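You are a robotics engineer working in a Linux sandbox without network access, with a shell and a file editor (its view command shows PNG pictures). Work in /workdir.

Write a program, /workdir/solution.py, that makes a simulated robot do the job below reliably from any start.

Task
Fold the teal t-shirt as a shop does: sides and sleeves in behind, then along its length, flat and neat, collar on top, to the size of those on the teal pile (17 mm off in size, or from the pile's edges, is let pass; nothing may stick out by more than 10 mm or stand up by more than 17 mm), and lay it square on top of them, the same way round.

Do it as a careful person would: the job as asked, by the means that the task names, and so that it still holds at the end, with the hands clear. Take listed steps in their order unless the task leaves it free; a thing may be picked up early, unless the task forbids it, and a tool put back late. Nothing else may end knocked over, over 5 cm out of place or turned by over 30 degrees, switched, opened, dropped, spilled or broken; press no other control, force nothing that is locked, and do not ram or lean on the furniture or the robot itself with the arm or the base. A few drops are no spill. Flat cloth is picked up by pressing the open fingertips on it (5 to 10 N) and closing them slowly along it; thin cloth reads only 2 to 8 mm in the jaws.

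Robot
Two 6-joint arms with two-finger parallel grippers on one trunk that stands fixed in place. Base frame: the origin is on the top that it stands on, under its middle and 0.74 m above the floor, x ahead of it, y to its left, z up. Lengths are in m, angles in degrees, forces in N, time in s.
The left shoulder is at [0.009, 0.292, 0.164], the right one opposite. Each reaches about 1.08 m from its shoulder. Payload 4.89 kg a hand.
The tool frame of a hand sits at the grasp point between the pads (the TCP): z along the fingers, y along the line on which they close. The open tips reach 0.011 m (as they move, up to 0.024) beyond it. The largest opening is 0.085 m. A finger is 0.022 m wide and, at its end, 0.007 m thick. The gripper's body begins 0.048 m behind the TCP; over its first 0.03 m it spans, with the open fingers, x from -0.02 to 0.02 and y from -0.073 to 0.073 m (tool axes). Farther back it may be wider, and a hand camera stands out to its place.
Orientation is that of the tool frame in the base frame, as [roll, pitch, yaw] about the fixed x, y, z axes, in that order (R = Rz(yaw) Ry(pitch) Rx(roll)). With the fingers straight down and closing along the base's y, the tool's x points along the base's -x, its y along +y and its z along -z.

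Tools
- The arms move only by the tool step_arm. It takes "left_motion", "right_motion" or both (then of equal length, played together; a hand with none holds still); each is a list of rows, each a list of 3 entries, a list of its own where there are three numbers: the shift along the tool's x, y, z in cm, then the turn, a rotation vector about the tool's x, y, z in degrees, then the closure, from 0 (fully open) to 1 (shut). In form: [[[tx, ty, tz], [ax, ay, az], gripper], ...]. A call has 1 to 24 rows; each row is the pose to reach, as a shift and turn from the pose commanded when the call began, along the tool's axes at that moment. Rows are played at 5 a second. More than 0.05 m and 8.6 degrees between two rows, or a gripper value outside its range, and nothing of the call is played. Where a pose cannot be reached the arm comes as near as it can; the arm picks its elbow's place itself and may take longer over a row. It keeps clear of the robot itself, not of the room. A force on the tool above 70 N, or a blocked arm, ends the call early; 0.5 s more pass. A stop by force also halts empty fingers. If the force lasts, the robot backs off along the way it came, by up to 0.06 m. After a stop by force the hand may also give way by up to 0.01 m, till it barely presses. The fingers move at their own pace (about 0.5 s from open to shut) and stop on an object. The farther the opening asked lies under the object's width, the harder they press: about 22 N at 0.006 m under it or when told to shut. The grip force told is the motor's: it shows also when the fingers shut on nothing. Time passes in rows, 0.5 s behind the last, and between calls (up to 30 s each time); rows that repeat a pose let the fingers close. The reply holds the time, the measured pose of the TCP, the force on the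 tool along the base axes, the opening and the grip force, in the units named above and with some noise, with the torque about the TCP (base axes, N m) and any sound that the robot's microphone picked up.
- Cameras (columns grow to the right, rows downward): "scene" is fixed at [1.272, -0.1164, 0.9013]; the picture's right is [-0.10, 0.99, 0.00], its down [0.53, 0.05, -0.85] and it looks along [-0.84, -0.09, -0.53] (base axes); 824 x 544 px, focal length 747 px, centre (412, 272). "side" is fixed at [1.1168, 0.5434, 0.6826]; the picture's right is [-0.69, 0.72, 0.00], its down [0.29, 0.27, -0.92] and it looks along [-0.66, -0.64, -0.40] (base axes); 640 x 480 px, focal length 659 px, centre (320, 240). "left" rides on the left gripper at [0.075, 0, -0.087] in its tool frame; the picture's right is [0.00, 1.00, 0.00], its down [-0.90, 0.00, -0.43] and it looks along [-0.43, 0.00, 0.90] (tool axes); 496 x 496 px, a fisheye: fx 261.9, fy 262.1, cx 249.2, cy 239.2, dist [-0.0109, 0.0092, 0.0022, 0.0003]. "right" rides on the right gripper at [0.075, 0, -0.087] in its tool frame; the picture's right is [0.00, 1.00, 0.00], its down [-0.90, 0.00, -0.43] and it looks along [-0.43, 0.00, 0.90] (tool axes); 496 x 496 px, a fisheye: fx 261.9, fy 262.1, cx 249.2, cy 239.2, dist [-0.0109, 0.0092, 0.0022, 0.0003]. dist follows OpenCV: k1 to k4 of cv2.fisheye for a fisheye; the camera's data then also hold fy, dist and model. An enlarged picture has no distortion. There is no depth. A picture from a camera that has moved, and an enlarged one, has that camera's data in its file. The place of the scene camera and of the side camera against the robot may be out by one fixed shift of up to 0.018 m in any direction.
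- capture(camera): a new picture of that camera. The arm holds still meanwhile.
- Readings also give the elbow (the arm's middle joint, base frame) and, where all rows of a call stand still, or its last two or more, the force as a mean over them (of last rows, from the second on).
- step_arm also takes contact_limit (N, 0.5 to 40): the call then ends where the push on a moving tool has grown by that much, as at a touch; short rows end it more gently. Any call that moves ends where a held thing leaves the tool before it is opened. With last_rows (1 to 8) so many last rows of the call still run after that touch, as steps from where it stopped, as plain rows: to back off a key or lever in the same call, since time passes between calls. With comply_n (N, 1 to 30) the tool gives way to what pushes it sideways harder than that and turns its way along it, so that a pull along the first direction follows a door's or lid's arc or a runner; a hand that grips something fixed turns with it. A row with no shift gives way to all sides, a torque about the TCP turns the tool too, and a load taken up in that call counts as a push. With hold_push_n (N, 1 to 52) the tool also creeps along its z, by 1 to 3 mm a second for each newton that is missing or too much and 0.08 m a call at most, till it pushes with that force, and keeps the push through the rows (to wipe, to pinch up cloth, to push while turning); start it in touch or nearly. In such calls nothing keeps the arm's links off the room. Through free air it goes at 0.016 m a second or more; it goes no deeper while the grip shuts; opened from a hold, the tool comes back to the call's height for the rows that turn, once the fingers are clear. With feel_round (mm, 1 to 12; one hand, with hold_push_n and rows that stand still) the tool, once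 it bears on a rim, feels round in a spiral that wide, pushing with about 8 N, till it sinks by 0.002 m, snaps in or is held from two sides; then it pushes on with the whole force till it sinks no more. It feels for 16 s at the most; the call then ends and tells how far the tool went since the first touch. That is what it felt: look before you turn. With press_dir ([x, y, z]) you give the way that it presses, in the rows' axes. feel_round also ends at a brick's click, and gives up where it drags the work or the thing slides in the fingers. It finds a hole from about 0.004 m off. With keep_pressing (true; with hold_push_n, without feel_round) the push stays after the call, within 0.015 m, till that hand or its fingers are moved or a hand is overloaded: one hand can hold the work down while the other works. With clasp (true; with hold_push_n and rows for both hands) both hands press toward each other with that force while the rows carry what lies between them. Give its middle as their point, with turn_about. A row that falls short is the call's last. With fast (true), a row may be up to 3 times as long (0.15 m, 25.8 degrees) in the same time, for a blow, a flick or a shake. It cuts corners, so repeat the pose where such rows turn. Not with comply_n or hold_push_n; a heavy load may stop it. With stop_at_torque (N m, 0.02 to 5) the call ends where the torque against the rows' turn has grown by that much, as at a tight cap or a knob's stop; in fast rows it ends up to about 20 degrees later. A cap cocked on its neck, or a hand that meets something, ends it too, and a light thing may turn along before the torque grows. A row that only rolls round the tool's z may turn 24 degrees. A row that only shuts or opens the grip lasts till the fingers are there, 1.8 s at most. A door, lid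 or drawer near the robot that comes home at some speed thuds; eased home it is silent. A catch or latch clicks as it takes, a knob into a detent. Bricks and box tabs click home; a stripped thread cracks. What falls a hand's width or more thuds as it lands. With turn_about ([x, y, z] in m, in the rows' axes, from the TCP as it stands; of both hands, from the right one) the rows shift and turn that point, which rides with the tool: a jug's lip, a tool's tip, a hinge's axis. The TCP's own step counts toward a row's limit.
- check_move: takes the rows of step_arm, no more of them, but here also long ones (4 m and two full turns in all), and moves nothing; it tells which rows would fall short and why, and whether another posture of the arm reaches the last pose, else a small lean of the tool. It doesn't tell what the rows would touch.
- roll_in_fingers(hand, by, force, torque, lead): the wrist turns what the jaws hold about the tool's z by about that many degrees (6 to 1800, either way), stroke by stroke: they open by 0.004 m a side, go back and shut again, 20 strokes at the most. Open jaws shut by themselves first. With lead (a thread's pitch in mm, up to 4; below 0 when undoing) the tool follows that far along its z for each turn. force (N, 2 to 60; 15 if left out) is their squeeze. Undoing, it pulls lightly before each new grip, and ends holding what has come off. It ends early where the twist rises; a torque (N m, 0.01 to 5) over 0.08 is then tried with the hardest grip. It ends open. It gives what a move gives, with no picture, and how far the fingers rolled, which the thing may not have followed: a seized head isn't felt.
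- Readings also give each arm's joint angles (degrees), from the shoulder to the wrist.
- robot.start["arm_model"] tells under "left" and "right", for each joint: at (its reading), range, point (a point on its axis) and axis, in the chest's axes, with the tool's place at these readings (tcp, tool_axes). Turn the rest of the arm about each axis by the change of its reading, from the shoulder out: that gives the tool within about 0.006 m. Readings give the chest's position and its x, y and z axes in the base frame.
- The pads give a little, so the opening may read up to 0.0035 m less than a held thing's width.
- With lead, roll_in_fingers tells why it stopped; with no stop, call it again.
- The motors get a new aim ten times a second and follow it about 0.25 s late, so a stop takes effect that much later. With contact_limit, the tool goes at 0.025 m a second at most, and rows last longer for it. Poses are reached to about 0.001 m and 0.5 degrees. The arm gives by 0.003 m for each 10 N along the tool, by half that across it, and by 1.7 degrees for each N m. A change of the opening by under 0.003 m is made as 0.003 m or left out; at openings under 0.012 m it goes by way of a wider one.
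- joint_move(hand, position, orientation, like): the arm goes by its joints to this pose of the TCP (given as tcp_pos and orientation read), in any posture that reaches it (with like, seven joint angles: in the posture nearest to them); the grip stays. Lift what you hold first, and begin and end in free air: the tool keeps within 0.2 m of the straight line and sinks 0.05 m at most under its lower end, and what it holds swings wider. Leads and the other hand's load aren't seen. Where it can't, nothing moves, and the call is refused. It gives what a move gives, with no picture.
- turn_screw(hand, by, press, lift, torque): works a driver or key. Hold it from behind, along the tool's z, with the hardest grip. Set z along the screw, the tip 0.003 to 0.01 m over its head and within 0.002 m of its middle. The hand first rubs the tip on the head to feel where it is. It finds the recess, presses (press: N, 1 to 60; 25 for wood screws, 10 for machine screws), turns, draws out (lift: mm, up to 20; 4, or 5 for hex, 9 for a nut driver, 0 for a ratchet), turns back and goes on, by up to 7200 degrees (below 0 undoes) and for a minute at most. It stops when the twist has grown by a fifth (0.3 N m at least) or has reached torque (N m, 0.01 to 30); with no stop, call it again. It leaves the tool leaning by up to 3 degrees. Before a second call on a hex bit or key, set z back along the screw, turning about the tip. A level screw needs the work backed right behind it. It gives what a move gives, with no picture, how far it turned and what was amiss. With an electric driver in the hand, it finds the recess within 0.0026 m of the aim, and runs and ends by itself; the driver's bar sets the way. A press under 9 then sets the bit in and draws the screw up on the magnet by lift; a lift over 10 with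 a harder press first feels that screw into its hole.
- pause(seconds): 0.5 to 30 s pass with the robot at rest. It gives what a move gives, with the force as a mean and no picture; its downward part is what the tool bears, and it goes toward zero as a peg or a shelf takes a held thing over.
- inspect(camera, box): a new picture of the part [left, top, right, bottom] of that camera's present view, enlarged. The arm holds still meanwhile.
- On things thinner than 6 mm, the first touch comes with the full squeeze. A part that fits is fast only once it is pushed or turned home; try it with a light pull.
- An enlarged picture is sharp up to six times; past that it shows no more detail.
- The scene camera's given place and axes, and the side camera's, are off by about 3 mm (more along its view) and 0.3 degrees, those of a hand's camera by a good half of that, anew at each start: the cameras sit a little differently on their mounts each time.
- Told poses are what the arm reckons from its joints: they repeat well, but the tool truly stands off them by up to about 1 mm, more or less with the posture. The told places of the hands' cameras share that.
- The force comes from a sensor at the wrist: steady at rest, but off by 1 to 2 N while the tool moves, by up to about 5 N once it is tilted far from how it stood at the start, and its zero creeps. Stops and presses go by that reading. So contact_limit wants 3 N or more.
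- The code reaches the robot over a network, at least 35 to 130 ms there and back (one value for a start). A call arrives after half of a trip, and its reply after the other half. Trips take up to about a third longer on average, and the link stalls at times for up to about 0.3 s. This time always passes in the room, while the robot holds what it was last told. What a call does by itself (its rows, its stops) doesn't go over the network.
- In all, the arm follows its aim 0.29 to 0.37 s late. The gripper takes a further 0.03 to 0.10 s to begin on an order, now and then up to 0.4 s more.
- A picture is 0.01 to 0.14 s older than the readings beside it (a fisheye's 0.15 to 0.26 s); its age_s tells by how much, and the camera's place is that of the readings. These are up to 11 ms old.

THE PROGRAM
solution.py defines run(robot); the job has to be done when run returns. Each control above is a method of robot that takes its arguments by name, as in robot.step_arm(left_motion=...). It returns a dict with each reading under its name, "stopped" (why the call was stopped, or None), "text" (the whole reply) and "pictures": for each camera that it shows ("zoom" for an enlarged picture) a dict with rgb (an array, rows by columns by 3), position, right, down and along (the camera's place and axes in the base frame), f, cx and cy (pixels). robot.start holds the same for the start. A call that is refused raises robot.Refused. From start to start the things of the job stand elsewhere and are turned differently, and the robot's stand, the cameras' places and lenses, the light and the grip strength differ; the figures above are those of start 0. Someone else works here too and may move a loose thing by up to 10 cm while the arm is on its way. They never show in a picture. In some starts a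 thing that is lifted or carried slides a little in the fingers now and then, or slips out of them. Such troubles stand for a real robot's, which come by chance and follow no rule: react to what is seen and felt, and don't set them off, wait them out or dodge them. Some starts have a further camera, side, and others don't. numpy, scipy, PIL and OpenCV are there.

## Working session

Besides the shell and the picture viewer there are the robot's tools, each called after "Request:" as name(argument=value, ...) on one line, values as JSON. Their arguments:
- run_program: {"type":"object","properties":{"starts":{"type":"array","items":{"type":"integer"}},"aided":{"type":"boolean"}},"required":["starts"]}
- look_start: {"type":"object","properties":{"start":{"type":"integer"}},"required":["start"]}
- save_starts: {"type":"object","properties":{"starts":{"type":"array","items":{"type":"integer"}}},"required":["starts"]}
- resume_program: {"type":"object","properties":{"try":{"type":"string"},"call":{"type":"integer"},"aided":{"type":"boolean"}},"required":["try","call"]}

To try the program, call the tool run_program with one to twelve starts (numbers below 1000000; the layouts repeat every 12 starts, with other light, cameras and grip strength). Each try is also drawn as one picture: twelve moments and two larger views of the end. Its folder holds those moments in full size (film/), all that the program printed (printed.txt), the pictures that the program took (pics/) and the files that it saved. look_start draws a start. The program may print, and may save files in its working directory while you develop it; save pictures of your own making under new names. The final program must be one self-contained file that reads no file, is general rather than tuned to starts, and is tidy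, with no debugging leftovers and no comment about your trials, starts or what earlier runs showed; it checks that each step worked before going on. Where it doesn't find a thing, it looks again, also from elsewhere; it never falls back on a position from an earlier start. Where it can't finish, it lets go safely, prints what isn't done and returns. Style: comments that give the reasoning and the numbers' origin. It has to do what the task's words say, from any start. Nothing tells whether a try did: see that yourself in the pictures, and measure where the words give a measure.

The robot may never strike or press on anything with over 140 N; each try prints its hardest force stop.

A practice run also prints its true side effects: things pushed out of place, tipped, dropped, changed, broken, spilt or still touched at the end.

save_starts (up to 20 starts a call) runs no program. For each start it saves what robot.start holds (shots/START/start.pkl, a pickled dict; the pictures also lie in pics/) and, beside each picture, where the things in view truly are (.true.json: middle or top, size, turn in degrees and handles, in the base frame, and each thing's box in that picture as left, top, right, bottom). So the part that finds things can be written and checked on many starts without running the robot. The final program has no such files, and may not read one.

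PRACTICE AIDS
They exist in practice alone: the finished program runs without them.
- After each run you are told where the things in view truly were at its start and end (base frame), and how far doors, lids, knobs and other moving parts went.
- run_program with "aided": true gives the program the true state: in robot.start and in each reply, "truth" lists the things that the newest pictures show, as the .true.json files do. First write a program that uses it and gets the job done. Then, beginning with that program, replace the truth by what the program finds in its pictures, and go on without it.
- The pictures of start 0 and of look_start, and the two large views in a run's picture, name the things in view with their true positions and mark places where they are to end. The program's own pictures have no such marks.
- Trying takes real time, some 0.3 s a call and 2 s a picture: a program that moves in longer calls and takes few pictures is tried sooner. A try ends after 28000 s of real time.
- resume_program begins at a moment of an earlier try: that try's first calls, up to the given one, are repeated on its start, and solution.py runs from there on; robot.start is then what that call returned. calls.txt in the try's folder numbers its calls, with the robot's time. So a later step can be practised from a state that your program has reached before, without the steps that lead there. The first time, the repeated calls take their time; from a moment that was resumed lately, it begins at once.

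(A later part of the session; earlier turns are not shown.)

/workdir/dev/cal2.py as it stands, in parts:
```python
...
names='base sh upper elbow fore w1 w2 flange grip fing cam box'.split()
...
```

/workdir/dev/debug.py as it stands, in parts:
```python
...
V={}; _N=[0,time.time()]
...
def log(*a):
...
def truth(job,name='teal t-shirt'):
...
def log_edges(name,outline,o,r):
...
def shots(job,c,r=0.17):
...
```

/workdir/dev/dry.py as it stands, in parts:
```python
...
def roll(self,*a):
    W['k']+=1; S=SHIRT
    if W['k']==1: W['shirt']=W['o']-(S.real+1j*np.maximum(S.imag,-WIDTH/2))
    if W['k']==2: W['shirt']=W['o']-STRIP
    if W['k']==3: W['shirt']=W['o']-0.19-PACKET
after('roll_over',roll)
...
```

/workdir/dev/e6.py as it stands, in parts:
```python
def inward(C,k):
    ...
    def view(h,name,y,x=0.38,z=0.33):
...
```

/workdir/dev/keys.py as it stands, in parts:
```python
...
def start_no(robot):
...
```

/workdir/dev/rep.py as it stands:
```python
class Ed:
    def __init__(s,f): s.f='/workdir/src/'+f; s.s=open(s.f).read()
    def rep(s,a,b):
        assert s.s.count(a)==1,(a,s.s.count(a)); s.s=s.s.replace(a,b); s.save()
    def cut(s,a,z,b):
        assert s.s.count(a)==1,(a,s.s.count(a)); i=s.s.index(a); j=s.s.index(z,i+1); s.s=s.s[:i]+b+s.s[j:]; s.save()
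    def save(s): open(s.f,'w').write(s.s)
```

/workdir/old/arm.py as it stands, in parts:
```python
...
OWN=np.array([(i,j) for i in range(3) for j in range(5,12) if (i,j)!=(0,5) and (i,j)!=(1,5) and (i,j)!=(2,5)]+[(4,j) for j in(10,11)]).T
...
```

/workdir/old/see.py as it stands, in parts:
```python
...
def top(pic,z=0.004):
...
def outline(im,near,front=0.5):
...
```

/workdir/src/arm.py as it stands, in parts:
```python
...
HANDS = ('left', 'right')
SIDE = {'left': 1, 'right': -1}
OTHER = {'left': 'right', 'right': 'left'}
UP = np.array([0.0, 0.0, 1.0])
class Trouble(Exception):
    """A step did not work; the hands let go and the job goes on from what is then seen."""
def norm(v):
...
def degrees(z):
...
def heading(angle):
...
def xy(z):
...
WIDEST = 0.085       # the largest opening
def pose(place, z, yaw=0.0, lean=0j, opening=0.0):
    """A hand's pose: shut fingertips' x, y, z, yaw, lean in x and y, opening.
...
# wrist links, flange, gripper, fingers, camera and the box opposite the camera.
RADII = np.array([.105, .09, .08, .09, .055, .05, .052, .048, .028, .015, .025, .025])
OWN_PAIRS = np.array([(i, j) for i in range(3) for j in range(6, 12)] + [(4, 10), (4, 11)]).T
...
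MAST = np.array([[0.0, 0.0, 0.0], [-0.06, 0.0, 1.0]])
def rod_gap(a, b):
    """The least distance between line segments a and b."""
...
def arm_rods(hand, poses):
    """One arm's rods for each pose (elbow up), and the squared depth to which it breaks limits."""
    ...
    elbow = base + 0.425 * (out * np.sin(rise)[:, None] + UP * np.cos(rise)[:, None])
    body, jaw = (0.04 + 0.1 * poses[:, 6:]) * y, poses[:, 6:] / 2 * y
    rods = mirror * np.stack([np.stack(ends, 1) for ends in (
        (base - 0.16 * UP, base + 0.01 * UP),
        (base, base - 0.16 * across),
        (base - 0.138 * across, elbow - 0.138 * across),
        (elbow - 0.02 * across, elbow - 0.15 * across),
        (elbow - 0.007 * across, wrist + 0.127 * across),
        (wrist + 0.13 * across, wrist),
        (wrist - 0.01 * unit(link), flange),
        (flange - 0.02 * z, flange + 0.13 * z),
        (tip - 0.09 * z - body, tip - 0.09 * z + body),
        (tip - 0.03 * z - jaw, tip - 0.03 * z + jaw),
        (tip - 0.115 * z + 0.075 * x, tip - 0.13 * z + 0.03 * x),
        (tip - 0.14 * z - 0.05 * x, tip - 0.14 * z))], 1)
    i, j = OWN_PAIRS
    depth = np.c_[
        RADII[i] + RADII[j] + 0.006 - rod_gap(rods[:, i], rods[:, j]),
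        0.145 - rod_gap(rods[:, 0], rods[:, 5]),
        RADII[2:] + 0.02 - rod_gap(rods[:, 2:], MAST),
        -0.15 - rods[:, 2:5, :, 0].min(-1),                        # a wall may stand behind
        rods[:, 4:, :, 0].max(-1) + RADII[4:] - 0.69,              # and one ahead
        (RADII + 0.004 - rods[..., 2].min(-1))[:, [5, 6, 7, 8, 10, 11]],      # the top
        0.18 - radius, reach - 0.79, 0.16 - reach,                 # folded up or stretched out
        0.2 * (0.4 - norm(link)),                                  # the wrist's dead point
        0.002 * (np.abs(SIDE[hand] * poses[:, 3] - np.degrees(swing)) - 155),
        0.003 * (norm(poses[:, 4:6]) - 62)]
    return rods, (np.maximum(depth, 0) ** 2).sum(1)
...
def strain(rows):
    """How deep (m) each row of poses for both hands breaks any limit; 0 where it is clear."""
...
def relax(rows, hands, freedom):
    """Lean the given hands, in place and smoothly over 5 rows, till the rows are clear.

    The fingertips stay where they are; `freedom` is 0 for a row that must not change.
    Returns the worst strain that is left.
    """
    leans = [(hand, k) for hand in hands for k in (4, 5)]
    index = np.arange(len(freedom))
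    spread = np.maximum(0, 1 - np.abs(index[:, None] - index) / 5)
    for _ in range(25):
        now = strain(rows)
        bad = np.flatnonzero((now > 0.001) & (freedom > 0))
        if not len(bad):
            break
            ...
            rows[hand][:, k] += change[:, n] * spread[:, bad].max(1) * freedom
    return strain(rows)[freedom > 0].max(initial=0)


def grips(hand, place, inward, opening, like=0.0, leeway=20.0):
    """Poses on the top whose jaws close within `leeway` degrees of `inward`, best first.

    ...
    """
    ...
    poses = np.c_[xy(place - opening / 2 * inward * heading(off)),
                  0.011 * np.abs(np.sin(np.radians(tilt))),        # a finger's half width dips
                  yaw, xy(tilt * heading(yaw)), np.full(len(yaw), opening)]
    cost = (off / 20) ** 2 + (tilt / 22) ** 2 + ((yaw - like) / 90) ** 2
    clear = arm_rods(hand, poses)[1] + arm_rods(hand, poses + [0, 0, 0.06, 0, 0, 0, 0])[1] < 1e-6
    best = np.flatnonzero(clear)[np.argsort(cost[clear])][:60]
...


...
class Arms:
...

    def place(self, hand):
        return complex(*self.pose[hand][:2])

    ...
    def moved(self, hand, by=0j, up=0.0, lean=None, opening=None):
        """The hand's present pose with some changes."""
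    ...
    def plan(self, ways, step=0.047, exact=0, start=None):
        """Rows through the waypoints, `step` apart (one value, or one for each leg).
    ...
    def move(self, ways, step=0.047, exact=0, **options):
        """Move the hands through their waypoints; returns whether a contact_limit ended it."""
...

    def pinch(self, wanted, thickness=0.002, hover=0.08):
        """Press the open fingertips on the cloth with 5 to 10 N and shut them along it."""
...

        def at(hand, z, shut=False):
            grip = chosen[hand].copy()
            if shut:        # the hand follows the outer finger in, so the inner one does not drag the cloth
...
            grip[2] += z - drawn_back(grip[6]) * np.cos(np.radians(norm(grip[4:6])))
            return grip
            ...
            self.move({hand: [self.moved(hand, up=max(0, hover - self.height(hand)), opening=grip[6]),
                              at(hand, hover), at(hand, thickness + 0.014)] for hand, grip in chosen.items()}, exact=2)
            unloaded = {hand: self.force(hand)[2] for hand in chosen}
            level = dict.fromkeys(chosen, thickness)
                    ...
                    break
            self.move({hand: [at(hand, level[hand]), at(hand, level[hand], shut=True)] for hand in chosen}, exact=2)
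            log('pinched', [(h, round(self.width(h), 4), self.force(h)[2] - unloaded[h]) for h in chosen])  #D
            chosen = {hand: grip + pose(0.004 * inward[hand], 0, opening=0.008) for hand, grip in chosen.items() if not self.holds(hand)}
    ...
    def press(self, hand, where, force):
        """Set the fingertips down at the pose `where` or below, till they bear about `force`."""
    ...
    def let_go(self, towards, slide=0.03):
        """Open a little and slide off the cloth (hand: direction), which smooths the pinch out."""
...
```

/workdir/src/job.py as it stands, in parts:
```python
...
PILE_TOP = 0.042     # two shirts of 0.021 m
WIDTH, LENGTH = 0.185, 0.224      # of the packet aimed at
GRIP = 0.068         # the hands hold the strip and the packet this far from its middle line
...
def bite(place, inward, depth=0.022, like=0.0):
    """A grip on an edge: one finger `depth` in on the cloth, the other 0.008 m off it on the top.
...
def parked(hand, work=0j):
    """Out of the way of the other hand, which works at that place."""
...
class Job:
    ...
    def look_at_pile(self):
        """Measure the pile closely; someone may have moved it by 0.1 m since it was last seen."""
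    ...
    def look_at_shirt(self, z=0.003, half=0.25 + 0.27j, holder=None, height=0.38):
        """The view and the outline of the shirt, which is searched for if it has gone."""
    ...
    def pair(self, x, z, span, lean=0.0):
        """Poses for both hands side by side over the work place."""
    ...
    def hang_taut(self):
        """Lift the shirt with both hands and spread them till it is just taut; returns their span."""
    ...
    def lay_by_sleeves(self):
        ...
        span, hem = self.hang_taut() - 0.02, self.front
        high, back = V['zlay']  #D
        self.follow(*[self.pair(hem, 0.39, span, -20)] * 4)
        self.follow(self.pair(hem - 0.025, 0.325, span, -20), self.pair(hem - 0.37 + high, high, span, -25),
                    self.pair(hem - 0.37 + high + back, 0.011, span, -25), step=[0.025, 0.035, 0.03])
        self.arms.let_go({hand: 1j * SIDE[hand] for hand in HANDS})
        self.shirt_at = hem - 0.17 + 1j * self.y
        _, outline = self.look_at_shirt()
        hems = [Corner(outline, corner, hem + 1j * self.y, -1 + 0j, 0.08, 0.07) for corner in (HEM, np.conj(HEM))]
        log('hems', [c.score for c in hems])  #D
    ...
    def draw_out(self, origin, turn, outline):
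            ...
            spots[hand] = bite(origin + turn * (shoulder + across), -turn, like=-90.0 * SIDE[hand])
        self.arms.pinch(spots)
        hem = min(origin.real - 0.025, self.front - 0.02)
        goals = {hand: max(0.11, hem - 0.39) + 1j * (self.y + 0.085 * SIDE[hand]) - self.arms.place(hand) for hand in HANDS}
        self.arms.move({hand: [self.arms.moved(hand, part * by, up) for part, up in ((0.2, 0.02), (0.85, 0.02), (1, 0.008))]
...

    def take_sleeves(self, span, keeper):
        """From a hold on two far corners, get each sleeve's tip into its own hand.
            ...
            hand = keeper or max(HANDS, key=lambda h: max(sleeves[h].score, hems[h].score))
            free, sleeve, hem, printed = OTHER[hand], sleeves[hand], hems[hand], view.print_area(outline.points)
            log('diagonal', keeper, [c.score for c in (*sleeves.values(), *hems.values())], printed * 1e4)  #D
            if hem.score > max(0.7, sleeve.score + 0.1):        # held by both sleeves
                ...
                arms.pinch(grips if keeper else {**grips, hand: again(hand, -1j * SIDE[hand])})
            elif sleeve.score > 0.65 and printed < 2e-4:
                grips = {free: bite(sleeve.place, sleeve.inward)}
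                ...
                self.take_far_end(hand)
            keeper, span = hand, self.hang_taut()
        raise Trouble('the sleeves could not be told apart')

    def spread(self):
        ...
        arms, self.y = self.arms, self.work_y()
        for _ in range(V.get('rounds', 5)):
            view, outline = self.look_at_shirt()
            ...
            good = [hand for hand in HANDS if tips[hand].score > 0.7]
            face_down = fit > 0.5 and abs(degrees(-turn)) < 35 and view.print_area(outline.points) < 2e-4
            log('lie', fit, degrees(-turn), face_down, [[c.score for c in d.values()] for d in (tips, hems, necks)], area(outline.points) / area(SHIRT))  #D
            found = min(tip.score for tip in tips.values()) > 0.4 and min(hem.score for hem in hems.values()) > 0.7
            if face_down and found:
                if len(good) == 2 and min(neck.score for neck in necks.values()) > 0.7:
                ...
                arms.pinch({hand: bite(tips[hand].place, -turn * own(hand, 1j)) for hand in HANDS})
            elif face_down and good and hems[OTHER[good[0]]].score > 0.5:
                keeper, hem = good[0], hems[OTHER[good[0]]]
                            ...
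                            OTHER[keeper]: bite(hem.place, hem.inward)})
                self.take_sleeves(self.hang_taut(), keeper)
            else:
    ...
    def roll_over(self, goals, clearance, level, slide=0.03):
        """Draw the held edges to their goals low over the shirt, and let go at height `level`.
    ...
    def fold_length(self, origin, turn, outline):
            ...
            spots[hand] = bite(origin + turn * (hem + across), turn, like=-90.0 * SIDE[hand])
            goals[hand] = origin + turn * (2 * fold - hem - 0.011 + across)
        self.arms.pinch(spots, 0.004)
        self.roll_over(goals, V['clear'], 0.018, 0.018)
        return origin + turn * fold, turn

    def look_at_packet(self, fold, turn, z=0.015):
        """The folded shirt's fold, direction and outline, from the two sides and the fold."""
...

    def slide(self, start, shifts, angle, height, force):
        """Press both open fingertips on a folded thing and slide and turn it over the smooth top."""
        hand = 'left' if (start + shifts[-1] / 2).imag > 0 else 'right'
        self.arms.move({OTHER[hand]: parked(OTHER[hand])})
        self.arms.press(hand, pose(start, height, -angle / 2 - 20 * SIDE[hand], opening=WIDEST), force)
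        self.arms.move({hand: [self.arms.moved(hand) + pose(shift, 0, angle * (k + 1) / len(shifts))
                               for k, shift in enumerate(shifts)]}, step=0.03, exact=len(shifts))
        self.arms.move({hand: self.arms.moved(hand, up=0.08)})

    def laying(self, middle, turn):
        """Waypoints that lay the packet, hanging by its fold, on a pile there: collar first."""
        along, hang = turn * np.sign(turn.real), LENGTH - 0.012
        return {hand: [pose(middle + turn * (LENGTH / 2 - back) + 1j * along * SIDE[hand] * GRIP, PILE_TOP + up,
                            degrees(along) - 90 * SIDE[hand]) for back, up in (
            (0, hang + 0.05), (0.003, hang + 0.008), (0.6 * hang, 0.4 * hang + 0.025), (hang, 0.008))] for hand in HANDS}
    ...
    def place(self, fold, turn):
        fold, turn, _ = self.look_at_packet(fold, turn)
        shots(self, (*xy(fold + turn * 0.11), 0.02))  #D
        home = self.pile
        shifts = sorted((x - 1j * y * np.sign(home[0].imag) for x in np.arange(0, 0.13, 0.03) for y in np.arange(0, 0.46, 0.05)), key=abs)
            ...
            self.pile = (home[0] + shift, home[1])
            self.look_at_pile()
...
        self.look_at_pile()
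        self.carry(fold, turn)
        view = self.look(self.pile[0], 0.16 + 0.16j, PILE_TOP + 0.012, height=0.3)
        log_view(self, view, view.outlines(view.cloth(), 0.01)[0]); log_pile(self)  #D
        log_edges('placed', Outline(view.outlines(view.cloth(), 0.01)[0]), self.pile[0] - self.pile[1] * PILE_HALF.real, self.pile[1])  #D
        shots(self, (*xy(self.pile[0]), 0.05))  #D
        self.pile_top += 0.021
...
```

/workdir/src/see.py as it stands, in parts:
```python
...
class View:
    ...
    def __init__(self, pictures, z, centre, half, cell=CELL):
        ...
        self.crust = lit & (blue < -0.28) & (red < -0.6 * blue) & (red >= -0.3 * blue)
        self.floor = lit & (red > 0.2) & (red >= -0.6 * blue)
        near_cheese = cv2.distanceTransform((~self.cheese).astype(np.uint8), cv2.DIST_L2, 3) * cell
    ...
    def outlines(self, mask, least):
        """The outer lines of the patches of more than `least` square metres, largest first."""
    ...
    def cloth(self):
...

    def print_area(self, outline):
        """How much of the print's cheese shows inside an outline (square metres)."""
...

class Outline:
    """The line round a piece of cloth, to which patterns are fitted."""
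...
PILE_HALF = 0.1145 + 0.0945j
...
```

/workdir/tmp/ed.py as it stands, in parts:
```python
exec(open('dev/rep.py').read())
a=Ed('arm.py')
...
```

```bash
cd /workdir; cat > dev/t7.py <<'E'
exec(open('dev/cal2.py').read().split("if __name__")[0])
def gap(l,r):
    a=arm_rods('left',l[None])[0]; b=arm_rods('right',r[None])[0]
    d=(rod_gap(a[:,:,None],b[:,None])-RADII[:,None]-RADII)[0]; k=np.argsort(d.ravel())[:4]
    return [(names[i//12],names[i%12],round(float(d.ravel()[i]),3)) for i in k]
for z in(0.068,0.1,0.14): 
  for lean in (0,-10j,-20j,-10-10j): print(z,lean,gap(pose(0.216-0.255j,z,lean=lean,opening=0.02),pose(0.502-0.15j,z,opening=0.02)))
L=np.array([c[0] for c in C]); R=np.array([c[1] for c in C])
a=arm_rods('left',L)[0]; b=arm_rods('right',R)[0]
G=rod_gap(a[:,:,None],b[:,None])-RADII[:,None]-RADII
g=G.reshape(len(G),-1)
for i in np.argsort(-g.min(1))[:22]: print([(names[k//12],names[k%12],round(float(g[i,k]),3)) for k in np.argsort(g[i])[:3]])
E
python3 dev/t7.py
```

```text
0.068 0 [('cam', 'sh', 0.011), ('cam', 'upper', 0.012), ('w2', 'upper', 0.018), ('fore', 'w2', 0.019)]
0.068 (-0-10j) [('cam', 'sh', 0.016), ('cam', 'upper', 0.019), ('w2', 'upper', 0.037), ('flange', 'upper', 0.038)]
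0.068 (-0-20j) [('cam', 'sh', 0.022), ('cam', 'upper', 0.029), ('w2', 'upper', 0.061), ('flange', 'upper', 0.065)]
0.068 (-10-10j) [('w2', 'w2', 0.034), ('flange', 'w2', 0.034), ('fore', 'w2', 0.036), ('cam', 'upper', 0.036)]
0.1 0 [('cam', 'upper', 0.009), ('fore', 'w2', 0.019), ('cam', 'sh', 0.02), ('w2', 'upper', 0.022)]
0.1 (-0-10j) [('cam', 'upper', 0.016), ('cam', 'sh', 0.024), ('w2', 'upper', 0.041), ('flange', 'upper', 0.043)]
0.1 (-0-20j) [('cam', 'upper', 0.026), ('cam', 'sh', 0.028), ('w2', 'upper', 0.065), ('flange', 'upper', 0.068)]
0.1 (-10-10j) [('cam', 'upper', 0.033), ('w2', 'w2', 0.034), ('flange', 'w2', 0.034), ('fore', 'w2', 0.036)]
0.14 0 [('cam', 'upper', 0.007), ('fore', 'w2', 0.019), ('w1', 'w2', 0.023), ('fore', 'w1', 0.028)]
0.14 (-0-10j) [('cam', 'upper', 0.014), ('cam', 'sh', 0.043), ('w2', 'upper', 0.048), ('flange', 'upper', 0.051)]
0.14 (-0-20j) [('cam', 'upper', 0.024), ('cam', 'sh', 0.045), ('flange', 'upper', 0.068), ('w2', 'upper', 0.071)]
0.14 (-10-10j) [('cam', 'upper', 0.033), ('w2', 'w2', 0.034), ('flange', 'w2', 0.034), ('fore', 'w2', 0.036)]
[('fing', 'fore', 0.022), ('fing', 'w1', 0.023), ('fing', 'w2', 0.034)]
[('fore', 'fing', 0.021), ('w1', 'fing', 0.024), ('fore', 'grip', 0.053)]
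[('fore', 'fing', 0.02), ('w1', 'fing', 0.025), ('fore', 'grip', 0.034)]
[('fore', 'fing', 0.017), ('w1', 'fing', 0.021), ('fore', 'grip', 0.024)]
[('fing', 'fore', 0.017), ('fing', 'w1', 0.021), ('grip', 'w1', 0.024)]
[('grip', 'fore', 0.012), ('grip', 'w1', 0.017), ('flange', 'fore', 0.019)]
[('grip', 'fore', 0.01), ('grip', 'w1', 0.015), ('fing', 'fore', 0.034)]
[('fore', 'w2', 0.01), ('w1', 'w2', 0.014), ('fore', 'w1', 0.017)]
[('flange', 'elbow', 0.01), ('w2', 'elbow', 0.02), ('flange', 'upper', 0.025)]
[('w2', 'fore', 0.008), ('w2', 'w1', 0.012), ('w1', 'fore', 0.015)]
[('w2', 'fore', 0.008), ('w2', 'w1', 0.012), ('w1', 'fore', 0.015)]
[('fore', 'cam', 0.007), ('w1', 'cam', 0.01), ('flange', 'w2', 0.021)]
[('cam', 'fore', 0.007), ('cam', 'w1', 0.011), ('flange', 'fore', 0.046)]
[('w2', 'fore', 0.007), ('w2', 'w1', 0.011), ('w1', 'fore', 0.013)]
[('flange', 'fing', 0.006), ('w2', 'fing', 0.013), ('flange', 'grip', 0.033)]
[('w2', 'fore', 0.005), ('w2', 'w1', 0.009), ('w1', 'fore', 0.011)]
[('grip', 'w2', 0.005), ('grip', 'flange', 0.007), ('box', 'flange', 0.01)]
[('flange', 'fore', 0.005), ('fore', 'w2', 0.009), ('w1', 'w2', 0.014)]
[('elbow', 'flange', 0.005), ('elbow', 'w2', 0.011), ('upper', 'flange', 0.021)]
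[('w2', 'fore', 0.005), ('w2', 'w1', 0.009), ('w1', 'fore', 0.011)]
[('grip', 'flange', 0.005), ('fing', 'flange', 0.012), ('fing', 'w2', 0.016)]
[('fore', 'w2', 0.005), ('w1', 'w2', 0.008), ('fore', 'w1', 0.011)]
```

```bash
cd /workdir; python3 - <<'E'
exec(open('dev/rep.py').read())
a=Ed('arm.py')
a.rep("(wrist + 0.13 * across, wrist),","(wrist + 0.16 * across, wrist),")
a.rep("RADII = np.array([.105, .09, .08, .09, .055, .05, .052, .048, .028, .015, .025, .025])","RADII = np.array([.105, .09, .08, .09, .055, .05, .047, .046, .028, .02, .025, .02])")
a.rep("0.145 - rod_gap(rods[:, 0], rods[:, 5]),","0.15 - rod_gap(rods[:, 0], rods[:, 5]),")
E
sed -i 's/-0.145,/-0.15,/' dev/cal2.py; python3 dev/t7.py | tail -22 | head -8; python3 dev/cal2.py | tail -16 | cut -c1-80;  python3 - <<'E'
exec(open('/workdir/dev/cal2.py').read().split("if __name__")[0])
for h,c in OWN:
    r=arm_rods(h,c[None])[0][0]; d=rod_gap(r[2:],MAST)-RADII[2:]-0.02; k=d.argmin()
    if abs(c[1])<0.25 and d[k]>0.0 and d[k]<0.04: print(h,c[:6],names[k+2],round(d[k],3),r[k+2].mean(0))
E
```

```text
[('fing', 'fore', 0.017), ('fing', 'w1', 0.018), ('fing', 'flange', 0.034)]
[('fore', 'fing', 0.016), ('w1', 'fing', 0.019), ('fore', 'grip', 0.053)]
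[('fore', 'fing', 0.015), ('w1', 'fing', 0.02), ('fore', 'grip', 0.034)]
[('w1', 'w1', 0.012), ('w2', 'fore', 0.013), ('w2', 'w1', 0.013)]
[('fore', 'fing', 0.012), ('w1', 'fing', 0.016), ('fore', 'grip', 0.024)]
[('grip', 'fore', 0.012), ('box', 'w1', 0.014), ('grip', 'w1', 0.017)]
[('fing', 'fore', 0.012), ('fing', 'w1', 0.016), ('grip', 'w1', 0.024)]
[('flange', 'elbow', 0.012), ('w2', 'elbow', 0.025), ('flange', 'upper', 0.027)]
('box', 'grip') 9 [-0.031 -0.028 -0.023 -0.015 -0.004]
('fing', 'w1') 7 [-0.008 -0.007 -0.006 -0.002  0.005]
('box', 'box') 7 [-0.032 -0.025 -0.023 -0.022 -0.02 ]
('base', 'w1') 59 [-0.006 -0.004 -0.004 -0.003 -0.002]
('sh', 'grip') 30 [-0.024 -0.015 -0.01  -0.006 -0.001]
('sh', 'cam') 25 [-0.03  -0.018 -0.013 -0.006 -0.002]
('mast', 'elbow') 25 [-0.097 -0.051 -0.041 -0.03  -0.01 ]
('mast', 'cam') 23 [-0.024 -0.015 -0.006  0.     0.031]
('mast', 'grip') 20 [-0.001  0.009  0.012  0.017  0.022]
('mast', 'w2') 12 [-0.044 -0.028 -0.016 -0.007  0.012]
('mast', 'flange') 10 [-0.045 -0.034 -0.016 -0.001  0.003]
('sh', 'fing') 8 [-0.008 -0.005 -0.001  0.006  0.007]
('base', 'cam') 7 [-0.029 -0.021 -0.019 -0.016 -0.014]
('base', 'grip') 6 [-0.022 -0.021 -0.021 -0.021 -0.019]
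('mast', 'w1') 6 [-0.044 -0.032 -0.03  -0.017  0.015]
free own [0.    0.    0.002 0.012 0.282]
right [ 0.076  0.012  0.01  56.632 -7.163  2.673] grip 0.018 [0.087 0.008 0.099]
right [ 0.132  0.05   0.01   0.    14.72   7.737] w2 0.005 [ 0.048 -0.037  0.253]
left [ 0.061  0.05   0.01  -5.247 -0.187  1.299] cam 0.008 [0.01  0.052 0.133]
right [  0.104  -0.056   0.01   90.      6.887 -14.597] w2 0.012 [ 0.054 -0.039  0.277]
right [ 0.092  0.002  0.01  90.    -0.765 14.638] grip 0.011 [ 0.093 -0.02   0.097]
right [ 0.078  0.019  0.01  90.    -8.089 -5.293] grip 0.013 [0.09  0.027 0.099]
right [ 0.126  0.007  0.01  90.    17.568  8.456] flange 0.0 [ 0.063 -0.023  0.209]
left [  0.064   0.049   0.01  -83.04   -9.018  -2.345] grip 0.015 [0.078 0.052 0.099]
right [ 0.119 -0.025  0.01  90.    19.501  6.014] flange 0.002 [ 0.049 -0.047  0.208]
right [  0.146   0.074   0.003 -84.367  24.916  28.512] w2 0.004 [ 0.025 -0.092  0.181]
left [  0.078  -0.018   0.01  -90.    -10.246  11.059] grip 0.02 [ 0.094 -0.035  0.097]
right [ 0.13   0.102  0.01   0.    15.769 30.947] cam 0.014 [0.047 0.044 0.097]
right [ 0.078 -0.025  0.01  33.239  3.138  9.994] grip 0.008 [ 0.073 -0.041  0.099]
right [  0.076  -0.066   0.01   90.      1.421 -14.377] grip 0.009 [ 0.074 -0.044  0.097]
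left [  0.073   0.033   0.01  -90.     -5.108 -13.449] grip 0.022 [0.081 0.054 0.097]
right [ 0.103  0.013  0.01  42.331 13.49  26.827] grip 0.011 [ 0.083 -0.027  0.088]
left [  0.088  -0.084   0.01  -90.      8.942 -26.628] flange 0.003 [0.057 0.01  0.196]
right [  0.091  -0.01    0.01   90.     -1.31  -12.324] grip 0.009 [0.093 0.01  0.098]
left [ 0.158 -0.027  0.01   0.    18.402 -7.135] cam 0.013 [ 0.07  -0.013  0.109]
left [  0.053   0.07    0.01  -90.    -12.464  18.097] grip 0.007 [0.072 0.042 0.093]
right [  0.072  -0.06    0.01   90.     -5.56  -14.527] grip 0.009 [ 0.081 -0.037  0.097]
left [ 0.096 -0.029  0.01  48.95   3.952 -8.486] grip 0.017 [ 0.09  -0.016  0.099]
right [ 0.106 -0.002  0.01  90.     5.503  0.847] grip 0.012 [ 0.097 -0.003  0.1  ]
right [ 0.082  0.032  0.01  90.    -7.327  8.458] grip 0.012 [0.093 0.019 0.098]
right [ 0.081 -0.014  0.01  90.    -6.796 14.661] grip 0.018 [ 0.091 -0.037  0.096]
left [  0.075  -0.046   0.01  -90.     -8.25  -10.527] grip 0.011 [ 0.088 -0.029  0.098]
right [  0.075   0.028   0.01   90.     -5.484 -12.09 ] w1 0.015 [ 0.142 -0.035  0.292]
left [ 0.062  0.067  0.01   0.    -4.323 10.378] cam 0.001 [0.018 0.044 0.134]
left [ 0.112  0.051  0.01  32.589  5.021 12.246] cam 0.003 [ 0.058 -0.002  0.119]
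right [  0.082   0.001   0.01   90.     -5.176 -26.309] grip 0.019 [0.09  0.041 0.09 ]
left [  0.073   0.02    0.023 -28.185 -11.507  -4.211] cam 0.031 [0.052 0.054 0.15 ]
```

```bash
cd /workdir; cat > tmp/ed.py <<'E'
exec(open('dev/rep.py').read())
a=Ed('arm.py')
a.rep("[.105, .09, .08, .09, .055, .05, .047, .046, .028, .02, .025, .02]","[.105, .09, .08, .09, .066, .05, .047, .046, .028, .02, .025, .02]")
a.rep("RADII[2:] + 0.02 - rod_gap(rods[:, 2:], MAST),","RADII[2:8] + 0.02 - rod_gap(rods[:, 2:8], MAST),\n        RADII[8:] + 0.048 - rod_gap(rods[:, 8:], MAST),            # its foot is wider")
a.rep("return strain(rows)[freedom > 0].max(initial=0)","return strain(rows)[1:].max()")
a.rep("def grips(hand, place, inward, opening, like=0.0, leeway=20.0):","def grips(hand, place, inward, opening, like=0.0, leeway=20.0, level=0.0):")
a.rep("0.011 * np.abs(np.sin(np.radians(tilt))),        # a finger's half width dips","level + 0.011 * np.abs(np.sin(np.radians(tilt))),        # a finger's half width dips")
a.rep("poses + [0, 0, 0.06, 0, 0, 0, 0]","poses + pose(0j, 0.07)")
a.rep("def pinch(self, wanted, thickness=0.002, hover=0.08):","def pinch(self, wanted, thickness=0.002, hover=0.07):")
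a.rep('''        def at(hand, z, shut=False):
            grip = chosen[hand].copy()
            if shut:        # the hand follows the outer finger in, so the inner one does not drag the cloth
                grip += pose(inward[hand] * grip[6] / 2, 0, opening=-grip[6])
''','''        def at(hand, z, opening=None):
            grip = chosen[hand].copy()
            if opening is not None:     # the hand follows the outer finger in, so the inner one does not drag the cloth
                grip += pose(inward[hand] * (grip[6] - opening) / 2 * V.get('scoop', 1), 0, opening=opening - grip[6])
''')
a.rep("            self.move({hand: [at(hand, level[hand]), at(hand, level[hand], shut=True)] for hand in chosen}, exact=2)\n",
"""            # Slowly down to 0.012 m; from there the gripper would open again between steps.
            self.move({hand: [at(hand, level[hand], opening) for opening in (*np.linspace(grip[6], 0.013, 4), 0)]
                       for hand, grip in chosen.items()}, exact=5)
""")
a.rep('''                              at(hand, hover), at(hand, thickness + 0.014)] for hand, grip in chosen.items()}, exact=2)''',
'''                              at(hand, hover), at(hand, thickness + 0.014)] for hand, grip in chosen.items()},
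                      exact=2 if hover <= 0.07 else 1)''')
s=Ed('see.py')
s.rep("        self.floor = lit","        self.warm = lit & (blue < -0.25)\n        self.floor = lit")
s.cut("    def print_area(self, outline):","class Outline",'''    def shows_print(self, outline):
        """Whether more of the print than a fingertip's worth shows inside an outline."""
        inside = cv2.erode(self.inside(outline).astype(np.uint8), np.ones((7, 7))) > 0
        return np.sum(self.warm & inside) * self.cell ** 2 > 1e-4


''')
j=Ed('job.py')
j.rep("        high, back = V['zlay']  #D\n","")
j.rep("self.pair(hem - 0.37 + high, high, span, -25),\n                    self.pair(hem - 0.37 + high + back, 0.011, span, -25)","self.pair(hem - 0.205, 0.16, span, -25),\n                    self.pair(hem - 0.135, 0.011, span, -25)")
j.cut("        _, outline = self.look_at_shirt()\n        hems = [Corner","        self.arms.pinch(spots)\n        hem = min(",'''        self.draw_out(self.look_at_shirt()[1].points)

    def draw_out(self, line):
        """Pinch both shoulders and draw them towards the robot till the hem follows by 0.025 m."""
        middle, spots = (line.imag.min() + line.imag.max()) / 2, {}
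        for hand in HANDS:
            edge = line[np.abs(line.imag - middle - 0.085 * SIDE[hand]) < 0.004]
            if not len(edge):
                raise Trouble('the shirt did not spread')
            spots[hand] = bite(edge[np.argmin(edge.real)], 1 + 0j, like=-90.0 * SIDE[hand])
''')
j.rep("hem = min(origin.real - 0.025, self.front - 0.02)","hem = min(line.real.max() - 0.03, self.front - 0.02)")
j.rep("max(0.11, hem - 0.39)","max(0.115, hem - 0.39)")
j.rep("def take_sleeves(self, span, keeper):","def take_sleeves(self, span, keeper, face_up=False):")
j.rep("free, sleeve, hem, printed = OTHER[hand], sleeves[hand], hems[hand], view.print_area(outline.points)","free, sleeve, hem = OTHER[hand], sleeves[hand], hems[hand]\n            face_up = face_up or view.shows_print(outline.points)")
j.rep("hems.values())], printed * 1e4)","hems.values())], face_up)")
j.rep("elif sleeve.score > 0.65 and printed < 2e-4:","elif sleeve.score > 0.65 and not face_up:")
j.rep("            keeper, span = hand, self.hang_taut()\n","            keeper, span, face_up = hand, self.hang_taut(), False\n")
j.rep("            face_down = fit > 0.5 and abs(degrees(-turn)) < 35 and view.print_area(outline.points) < 2e-4\n","            laid, face_up = fit > 0.5 and abs(degrees(-turn)) < 35, view.shows_print(outline.points)\n")
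j.rep("degrees(-turn), face_down, [[","degrees(-turn), laid, face_up, [[")
j.rep("            if face_down and found:","            if laid and found and not face_up:")
j.rep("            elif face_down and good and","            elif laid and good and")
j.rep("self.take_sleeves(self.hang_taut(), keeper)","self.take_sleeves(self.hang_taut(), keeper, face_up)")
j.rep("for _ in range(V.get('rounds', 5)):","for _ in range(V.get('rounds', 6)):")
j.rep('''            goals[hand] = origin + turn * (2 * fold - hem - 0.011 + across)
        self.arms.pinch(spots, 0.004)
        self.roll_over(goals, V['clear'], 0.018, 0.018)
        return origin + turn * fold, turn
''','''            goals[hand] = origin + turn * (2 * fold - hem - V['short'] + across)
        self.arms.pinch(spots, 0.004)
        # First away from the mast, where the hands would have no room to let go.
        away = max(0.015, 0.17 - (origin + turn * local.real.max()).real)
        self.arms.move({hand: self.arms.moved(hand, -turn * away, 0.012) for hand in HANDS}, step=0.025)
        self.roll_over({hand: goal - turn * away for hand, goal in goals.items()}, 0.075, 0.006, 0.018)
        return origin + turn * (fold - away), turn
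''')
j.cut("    def slide(self, start","    def laying(self",'''    def slide(self, start, shifts, angle, height, force):
        """Press both open fingertips on a folded thing and slide and turn it over the smooth top."""
        hand = 'left' if (start + shifts[-1] / 2).imag > 0 else 'right'
        yaw = -angle / 2 - 20 * SIDE[hand]
        poses, _ = grips(hand, start + WIDEST / 2 * heading(yaw + 90), heading(yaw + 90), WIDEST, yaw, 20, height)
        if not len(poses):
            raise Trouble('there is no room to slide it')
        self.arms.move({OTHER[hand]: parked(OTHER[hand])})
        self.arms.press(hand, poses[0], force)
        self.arms.move({hand: [self.arms.moved(hand) + pose(shift, 0, angle * (k + 1) / len(shifts))
                               for k, shift in enumerate(shifts)]}, step=0.03, exact=len(shifts))
        self.arms.move({hand: self.arms.moved(hand, up=0.08)})

''')
j.cut("    def laying(self","    def place(self",'''    def laying(self, middle, turn, length=LENGTH, hang=LENGTH - 0.05, across=GRIP):
        """Waypoints that lay the packet, hanging by its collar end, on a pile there: fold first."""
        along = turn * np.sign(turn.real)
        yaw = {hand: degrees(along) - (0 if V['hold'] == 'side' else 90 * SIDE[hand]) for hand in HANDS}
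        return {hand: [pose(middle + turn * (ahead - length / 2) + 1j * along * SIDE[hand] * across, PILE_TOP + up, yaw[hand], lean * turn * V['lean'])
                       for ahead, up, lean in ((0.012, hang + 0.05, 0), (0.014, hang + 0.005, 0), (0.6 * hang, 0.4 * hang + 0.028, -0.7),
                                               (hang, V['end'], -1))] for hand in HANDS}

    def can_lay(self, middle, turn):
        """Whether both hands reach over a pile there, with the packet hanging clear of the robot."""
        ways = self.laying(middle, turn)
        rows, worst = self.arms.plan(ways, start={hand: ways[hand][0] + pose(0j, 0.1) for hand in HANDS})
        robot = np.concatenate([arm_rods(hand, rows[hand][2:3])[0][0, :3] for hand in HANDS])
        hanging = np.array([[rows[hand][2, :3], rows[hand][2, :3] - LENGTH * UP] for hand in HANDS])
        return (worst < 0.004 and max(norm(rows[hand][:, 4:6]).max() for hand in HANDS) < 38
                and rod_gap(robot[:, None], hanging).min() > 0.11)

    def carry(self, fold, turn, outline):
        """Lift the packet by its collar end and lay it on the pile, which turns it collar side up."""
        arms, along = self.arms, turn * np.sign(turn.real)
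        local = (outline.points - fold) / turn
        length = local.real.max()
        if V['hold'] == 'side':
            hang, across = min(length - 0.04, 0.385 - length), WIDTH / 2 - 0.02
            arms.pinch({hand: (fold + turn * hang + 1j * along * SIDE[hand] * across, -1j * along * SIDE[hand], 0.032, degrees(along)) for hand in HANDS}, 0.008)
        else:
            across = V['across']
            edge = np.mean([local.real[np.abs(local.imag - side * across) < 0.004].max() for side in (1, -1)])
            hang = edge - V['bite']
            arms.pinch({hand: (fold + turn * hang + 1j * along * SIDE[hand] * across, -turn, V['bite'] + 0.008, degrees(along) - 90 * SIDE[hand])
                        for hand in HANDS}, 0.008)
        log('hang', length, hang)  #D
        shots(self, (*xy(fold + turn * 0.11), 0.02))  #D
        arms.move({hand: [arms.moved(hand, -turn * hang * part, hang * up) for part, up in ((0.1, 0.35), (0.5, 0.85), (0.85, 1.5))]
                   for hand in HANDS}, step=0.03)
        ways = self.laying(*self.pile, length, hang, across)
        arms.move({hand: [points[0]] * 4 for hand, points in ways.items()}, step=0.035)
        shots(self, arms.pose['left'][:3] / 2 + arms.pose['right'][:3] / 2 - [0, 0, 0.1])  #D
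        arms.move({hand: points[1:] for hand, points in ways.items()}, step=0.02)
        shots(self, (*xy(self.pile[0]), 0.05))  #D
        outward = self.pile[1] * np.sign(self.pile[1].real) * 1j
        arms.let_go({hand: outward * SIDE[hand] if V['hold'] == 'side' else self.pile[1] for hand in HANDS}, 0.04)

''')
j.rep("        fold, turn, _ = self.look_at_packet(stage + home[1] * LENGTH / 2, -home[1])\n        self.look_at_pile()\n        self.carry(fold, turn)\n",
"        self.look_at_pile()\n        self.carry(*self.look_at_packet(stage + home[1] * LENGTH / 2, -home[1]))\n")
j.rep("        log_edges('placed', Outline(view.outlines(view.cloth(), 0.01)[0]), self.pile[0] - self.pile[1] * PILE_HALF.real, self.pile[1])  #D\n","        log_placed(self, view)  #D\n")
j.rep("        fold, turn, _ = self.look_at_packet(fold, turn)\n        shots(self, (*xy(fold + turn * 0.11), 0.02))  #D\n","        fold, turn, _ = self.look_at_packet(fold, turn)\n")
E
python3 tmp/ed.py
cat >> dev/debug.py <<'E'
def log_placed(job,view):
    T=sorted(truth(job,'folded teal t-shirt'),key=lambda t:-t['centre'][2]); m,r=(complex(*T[0]['centre'][:2]),heading(T[0]['yaw']+90)) if T else job.pile
    log_edges('placed',Outline(view.outlines(view.cloth(),0.01)[0]),m-r*PILE_HALF.real,r)
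    for t in truth(job): log('FINAL top',t['top_z'],'corners',[(complex(*c[:2])-m)/r for c in t['corners']],'own',[(complex(*c[:2])-m)/r for c in t['own_corners']],'pile moved',(m-job.pile[0])/r)
E
cat > dev/var.py <<'E'
def variants(robot):
    try: n=start_no(robot)
    except Exception: n=0
    H=[dict(hold='end',bite=0.035,across=0.068,lean=0,end=0.016,short=0.025),
       dict(hold='end',bite=0.028,across=0.076,lean=25,end=0.012,short=0.02),
       dict(hold='side',lean=25,end=0.014,short=0.025)][n%3]
    return dict(n=n,tries=4,rounds=4,until=180,lax=0.05,scoop=[1,0.5][(n//3)%2],**H)
E
sed -i "s/W\['shirt'\]=W\['o'\]-0.19-PACKET/W['shirt']=W['o']-0.15-PACKET/" dev/dry.py
sh dev/build.sh; for n in 0 1 2 3 4 5 6 7 8 9 10 11; do python3 dev/dry.py $n | grep -E '^(==|shift|STRAIN|TROUBLE|Trace|  File|[A-Za-z]*Error)' | cut -c1-200; done
```

```text
shift 0.000+0.000j
== 0 sim 177 cpu 2.1
shift 0.000+0.000j
== 1 sim 174 cpu 2.4
shift 0.060+0.000j
STRAIN 0.003 ((0.398 0.073 -0.007 0.039 0.000 0.000 0.000) (0.398 -0.072 -0.007 0.039 0.000 0.000 0.000))
== 2 sim 186 cpu 3.3
shift 0.000+0.000j
== 3 sim 172 cpu 2.1
shift 0.060-0.100j
STRAIN 0.069 ((0.312 0.518 0.000 86.1 1.690 24.9 0.085) (0.420 -0.500 0.300 0.000 0.000 0.000 0.040))
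TROUBLE the arms have no clear way
== 4 sim 175 cpu 3.8
shift 0.030+0.150j
== 5 sim 191 cpu 3.6
STRAIN 0.002 ((0.190 0.343 0.022 0.032 -36.0 -0.020 0.026) (0.478 0.261 0.015 0.032 0.000 0.000 0.026))
shift 0.000+0.000j
== 6 sim 178 cpu 2.8
shift 0.090-0.100j
== 7 sim 191 cpu 3.6
shift 0.000+0.000j
STRAIN 0.003 ((0.407 0.065 -0.007 -7.883 0.000 0.000 0.000) (0.387 -0.079 -0.007 -7.883 0.000 0.000 0.000))
== 8 sim 171 cpu 2.4
shift 0.000-0.100j
STRAIN 0.009 ((0.250 0.002 0.000 106.0 -6.872 24.0 0.085) (0.420 -0.500 0.300 0.000 0.000 0.000 0.040))
STRAIN 0.009 ((0.101 0.193 0.000 16.0 24.0 6.889 0.085) (0.420 -0.500 0.300 0.000 0.000 0.000 0.040))
== 9 sim 197 cpu 2.9
shift 0.030+0.000j
STRAIN 0.014 ((0.183 -0.231 0.114 -72.9 6.052 -61.0 0.021) (0.228 -0.376 0.114 107.1 -39.2 48.7 0.021))
STRAIN 0.020 ((0.183 -0.231 0.140 -72.9 -2.911 -63.6 0.021) (0.228 -0.376 0.140 107.1 -36.9 51.5 0.021))
== 10 sim 194 cpu 3.6
shift 0.000+0.000j
== 11 sim 172 cpu 3.3
```

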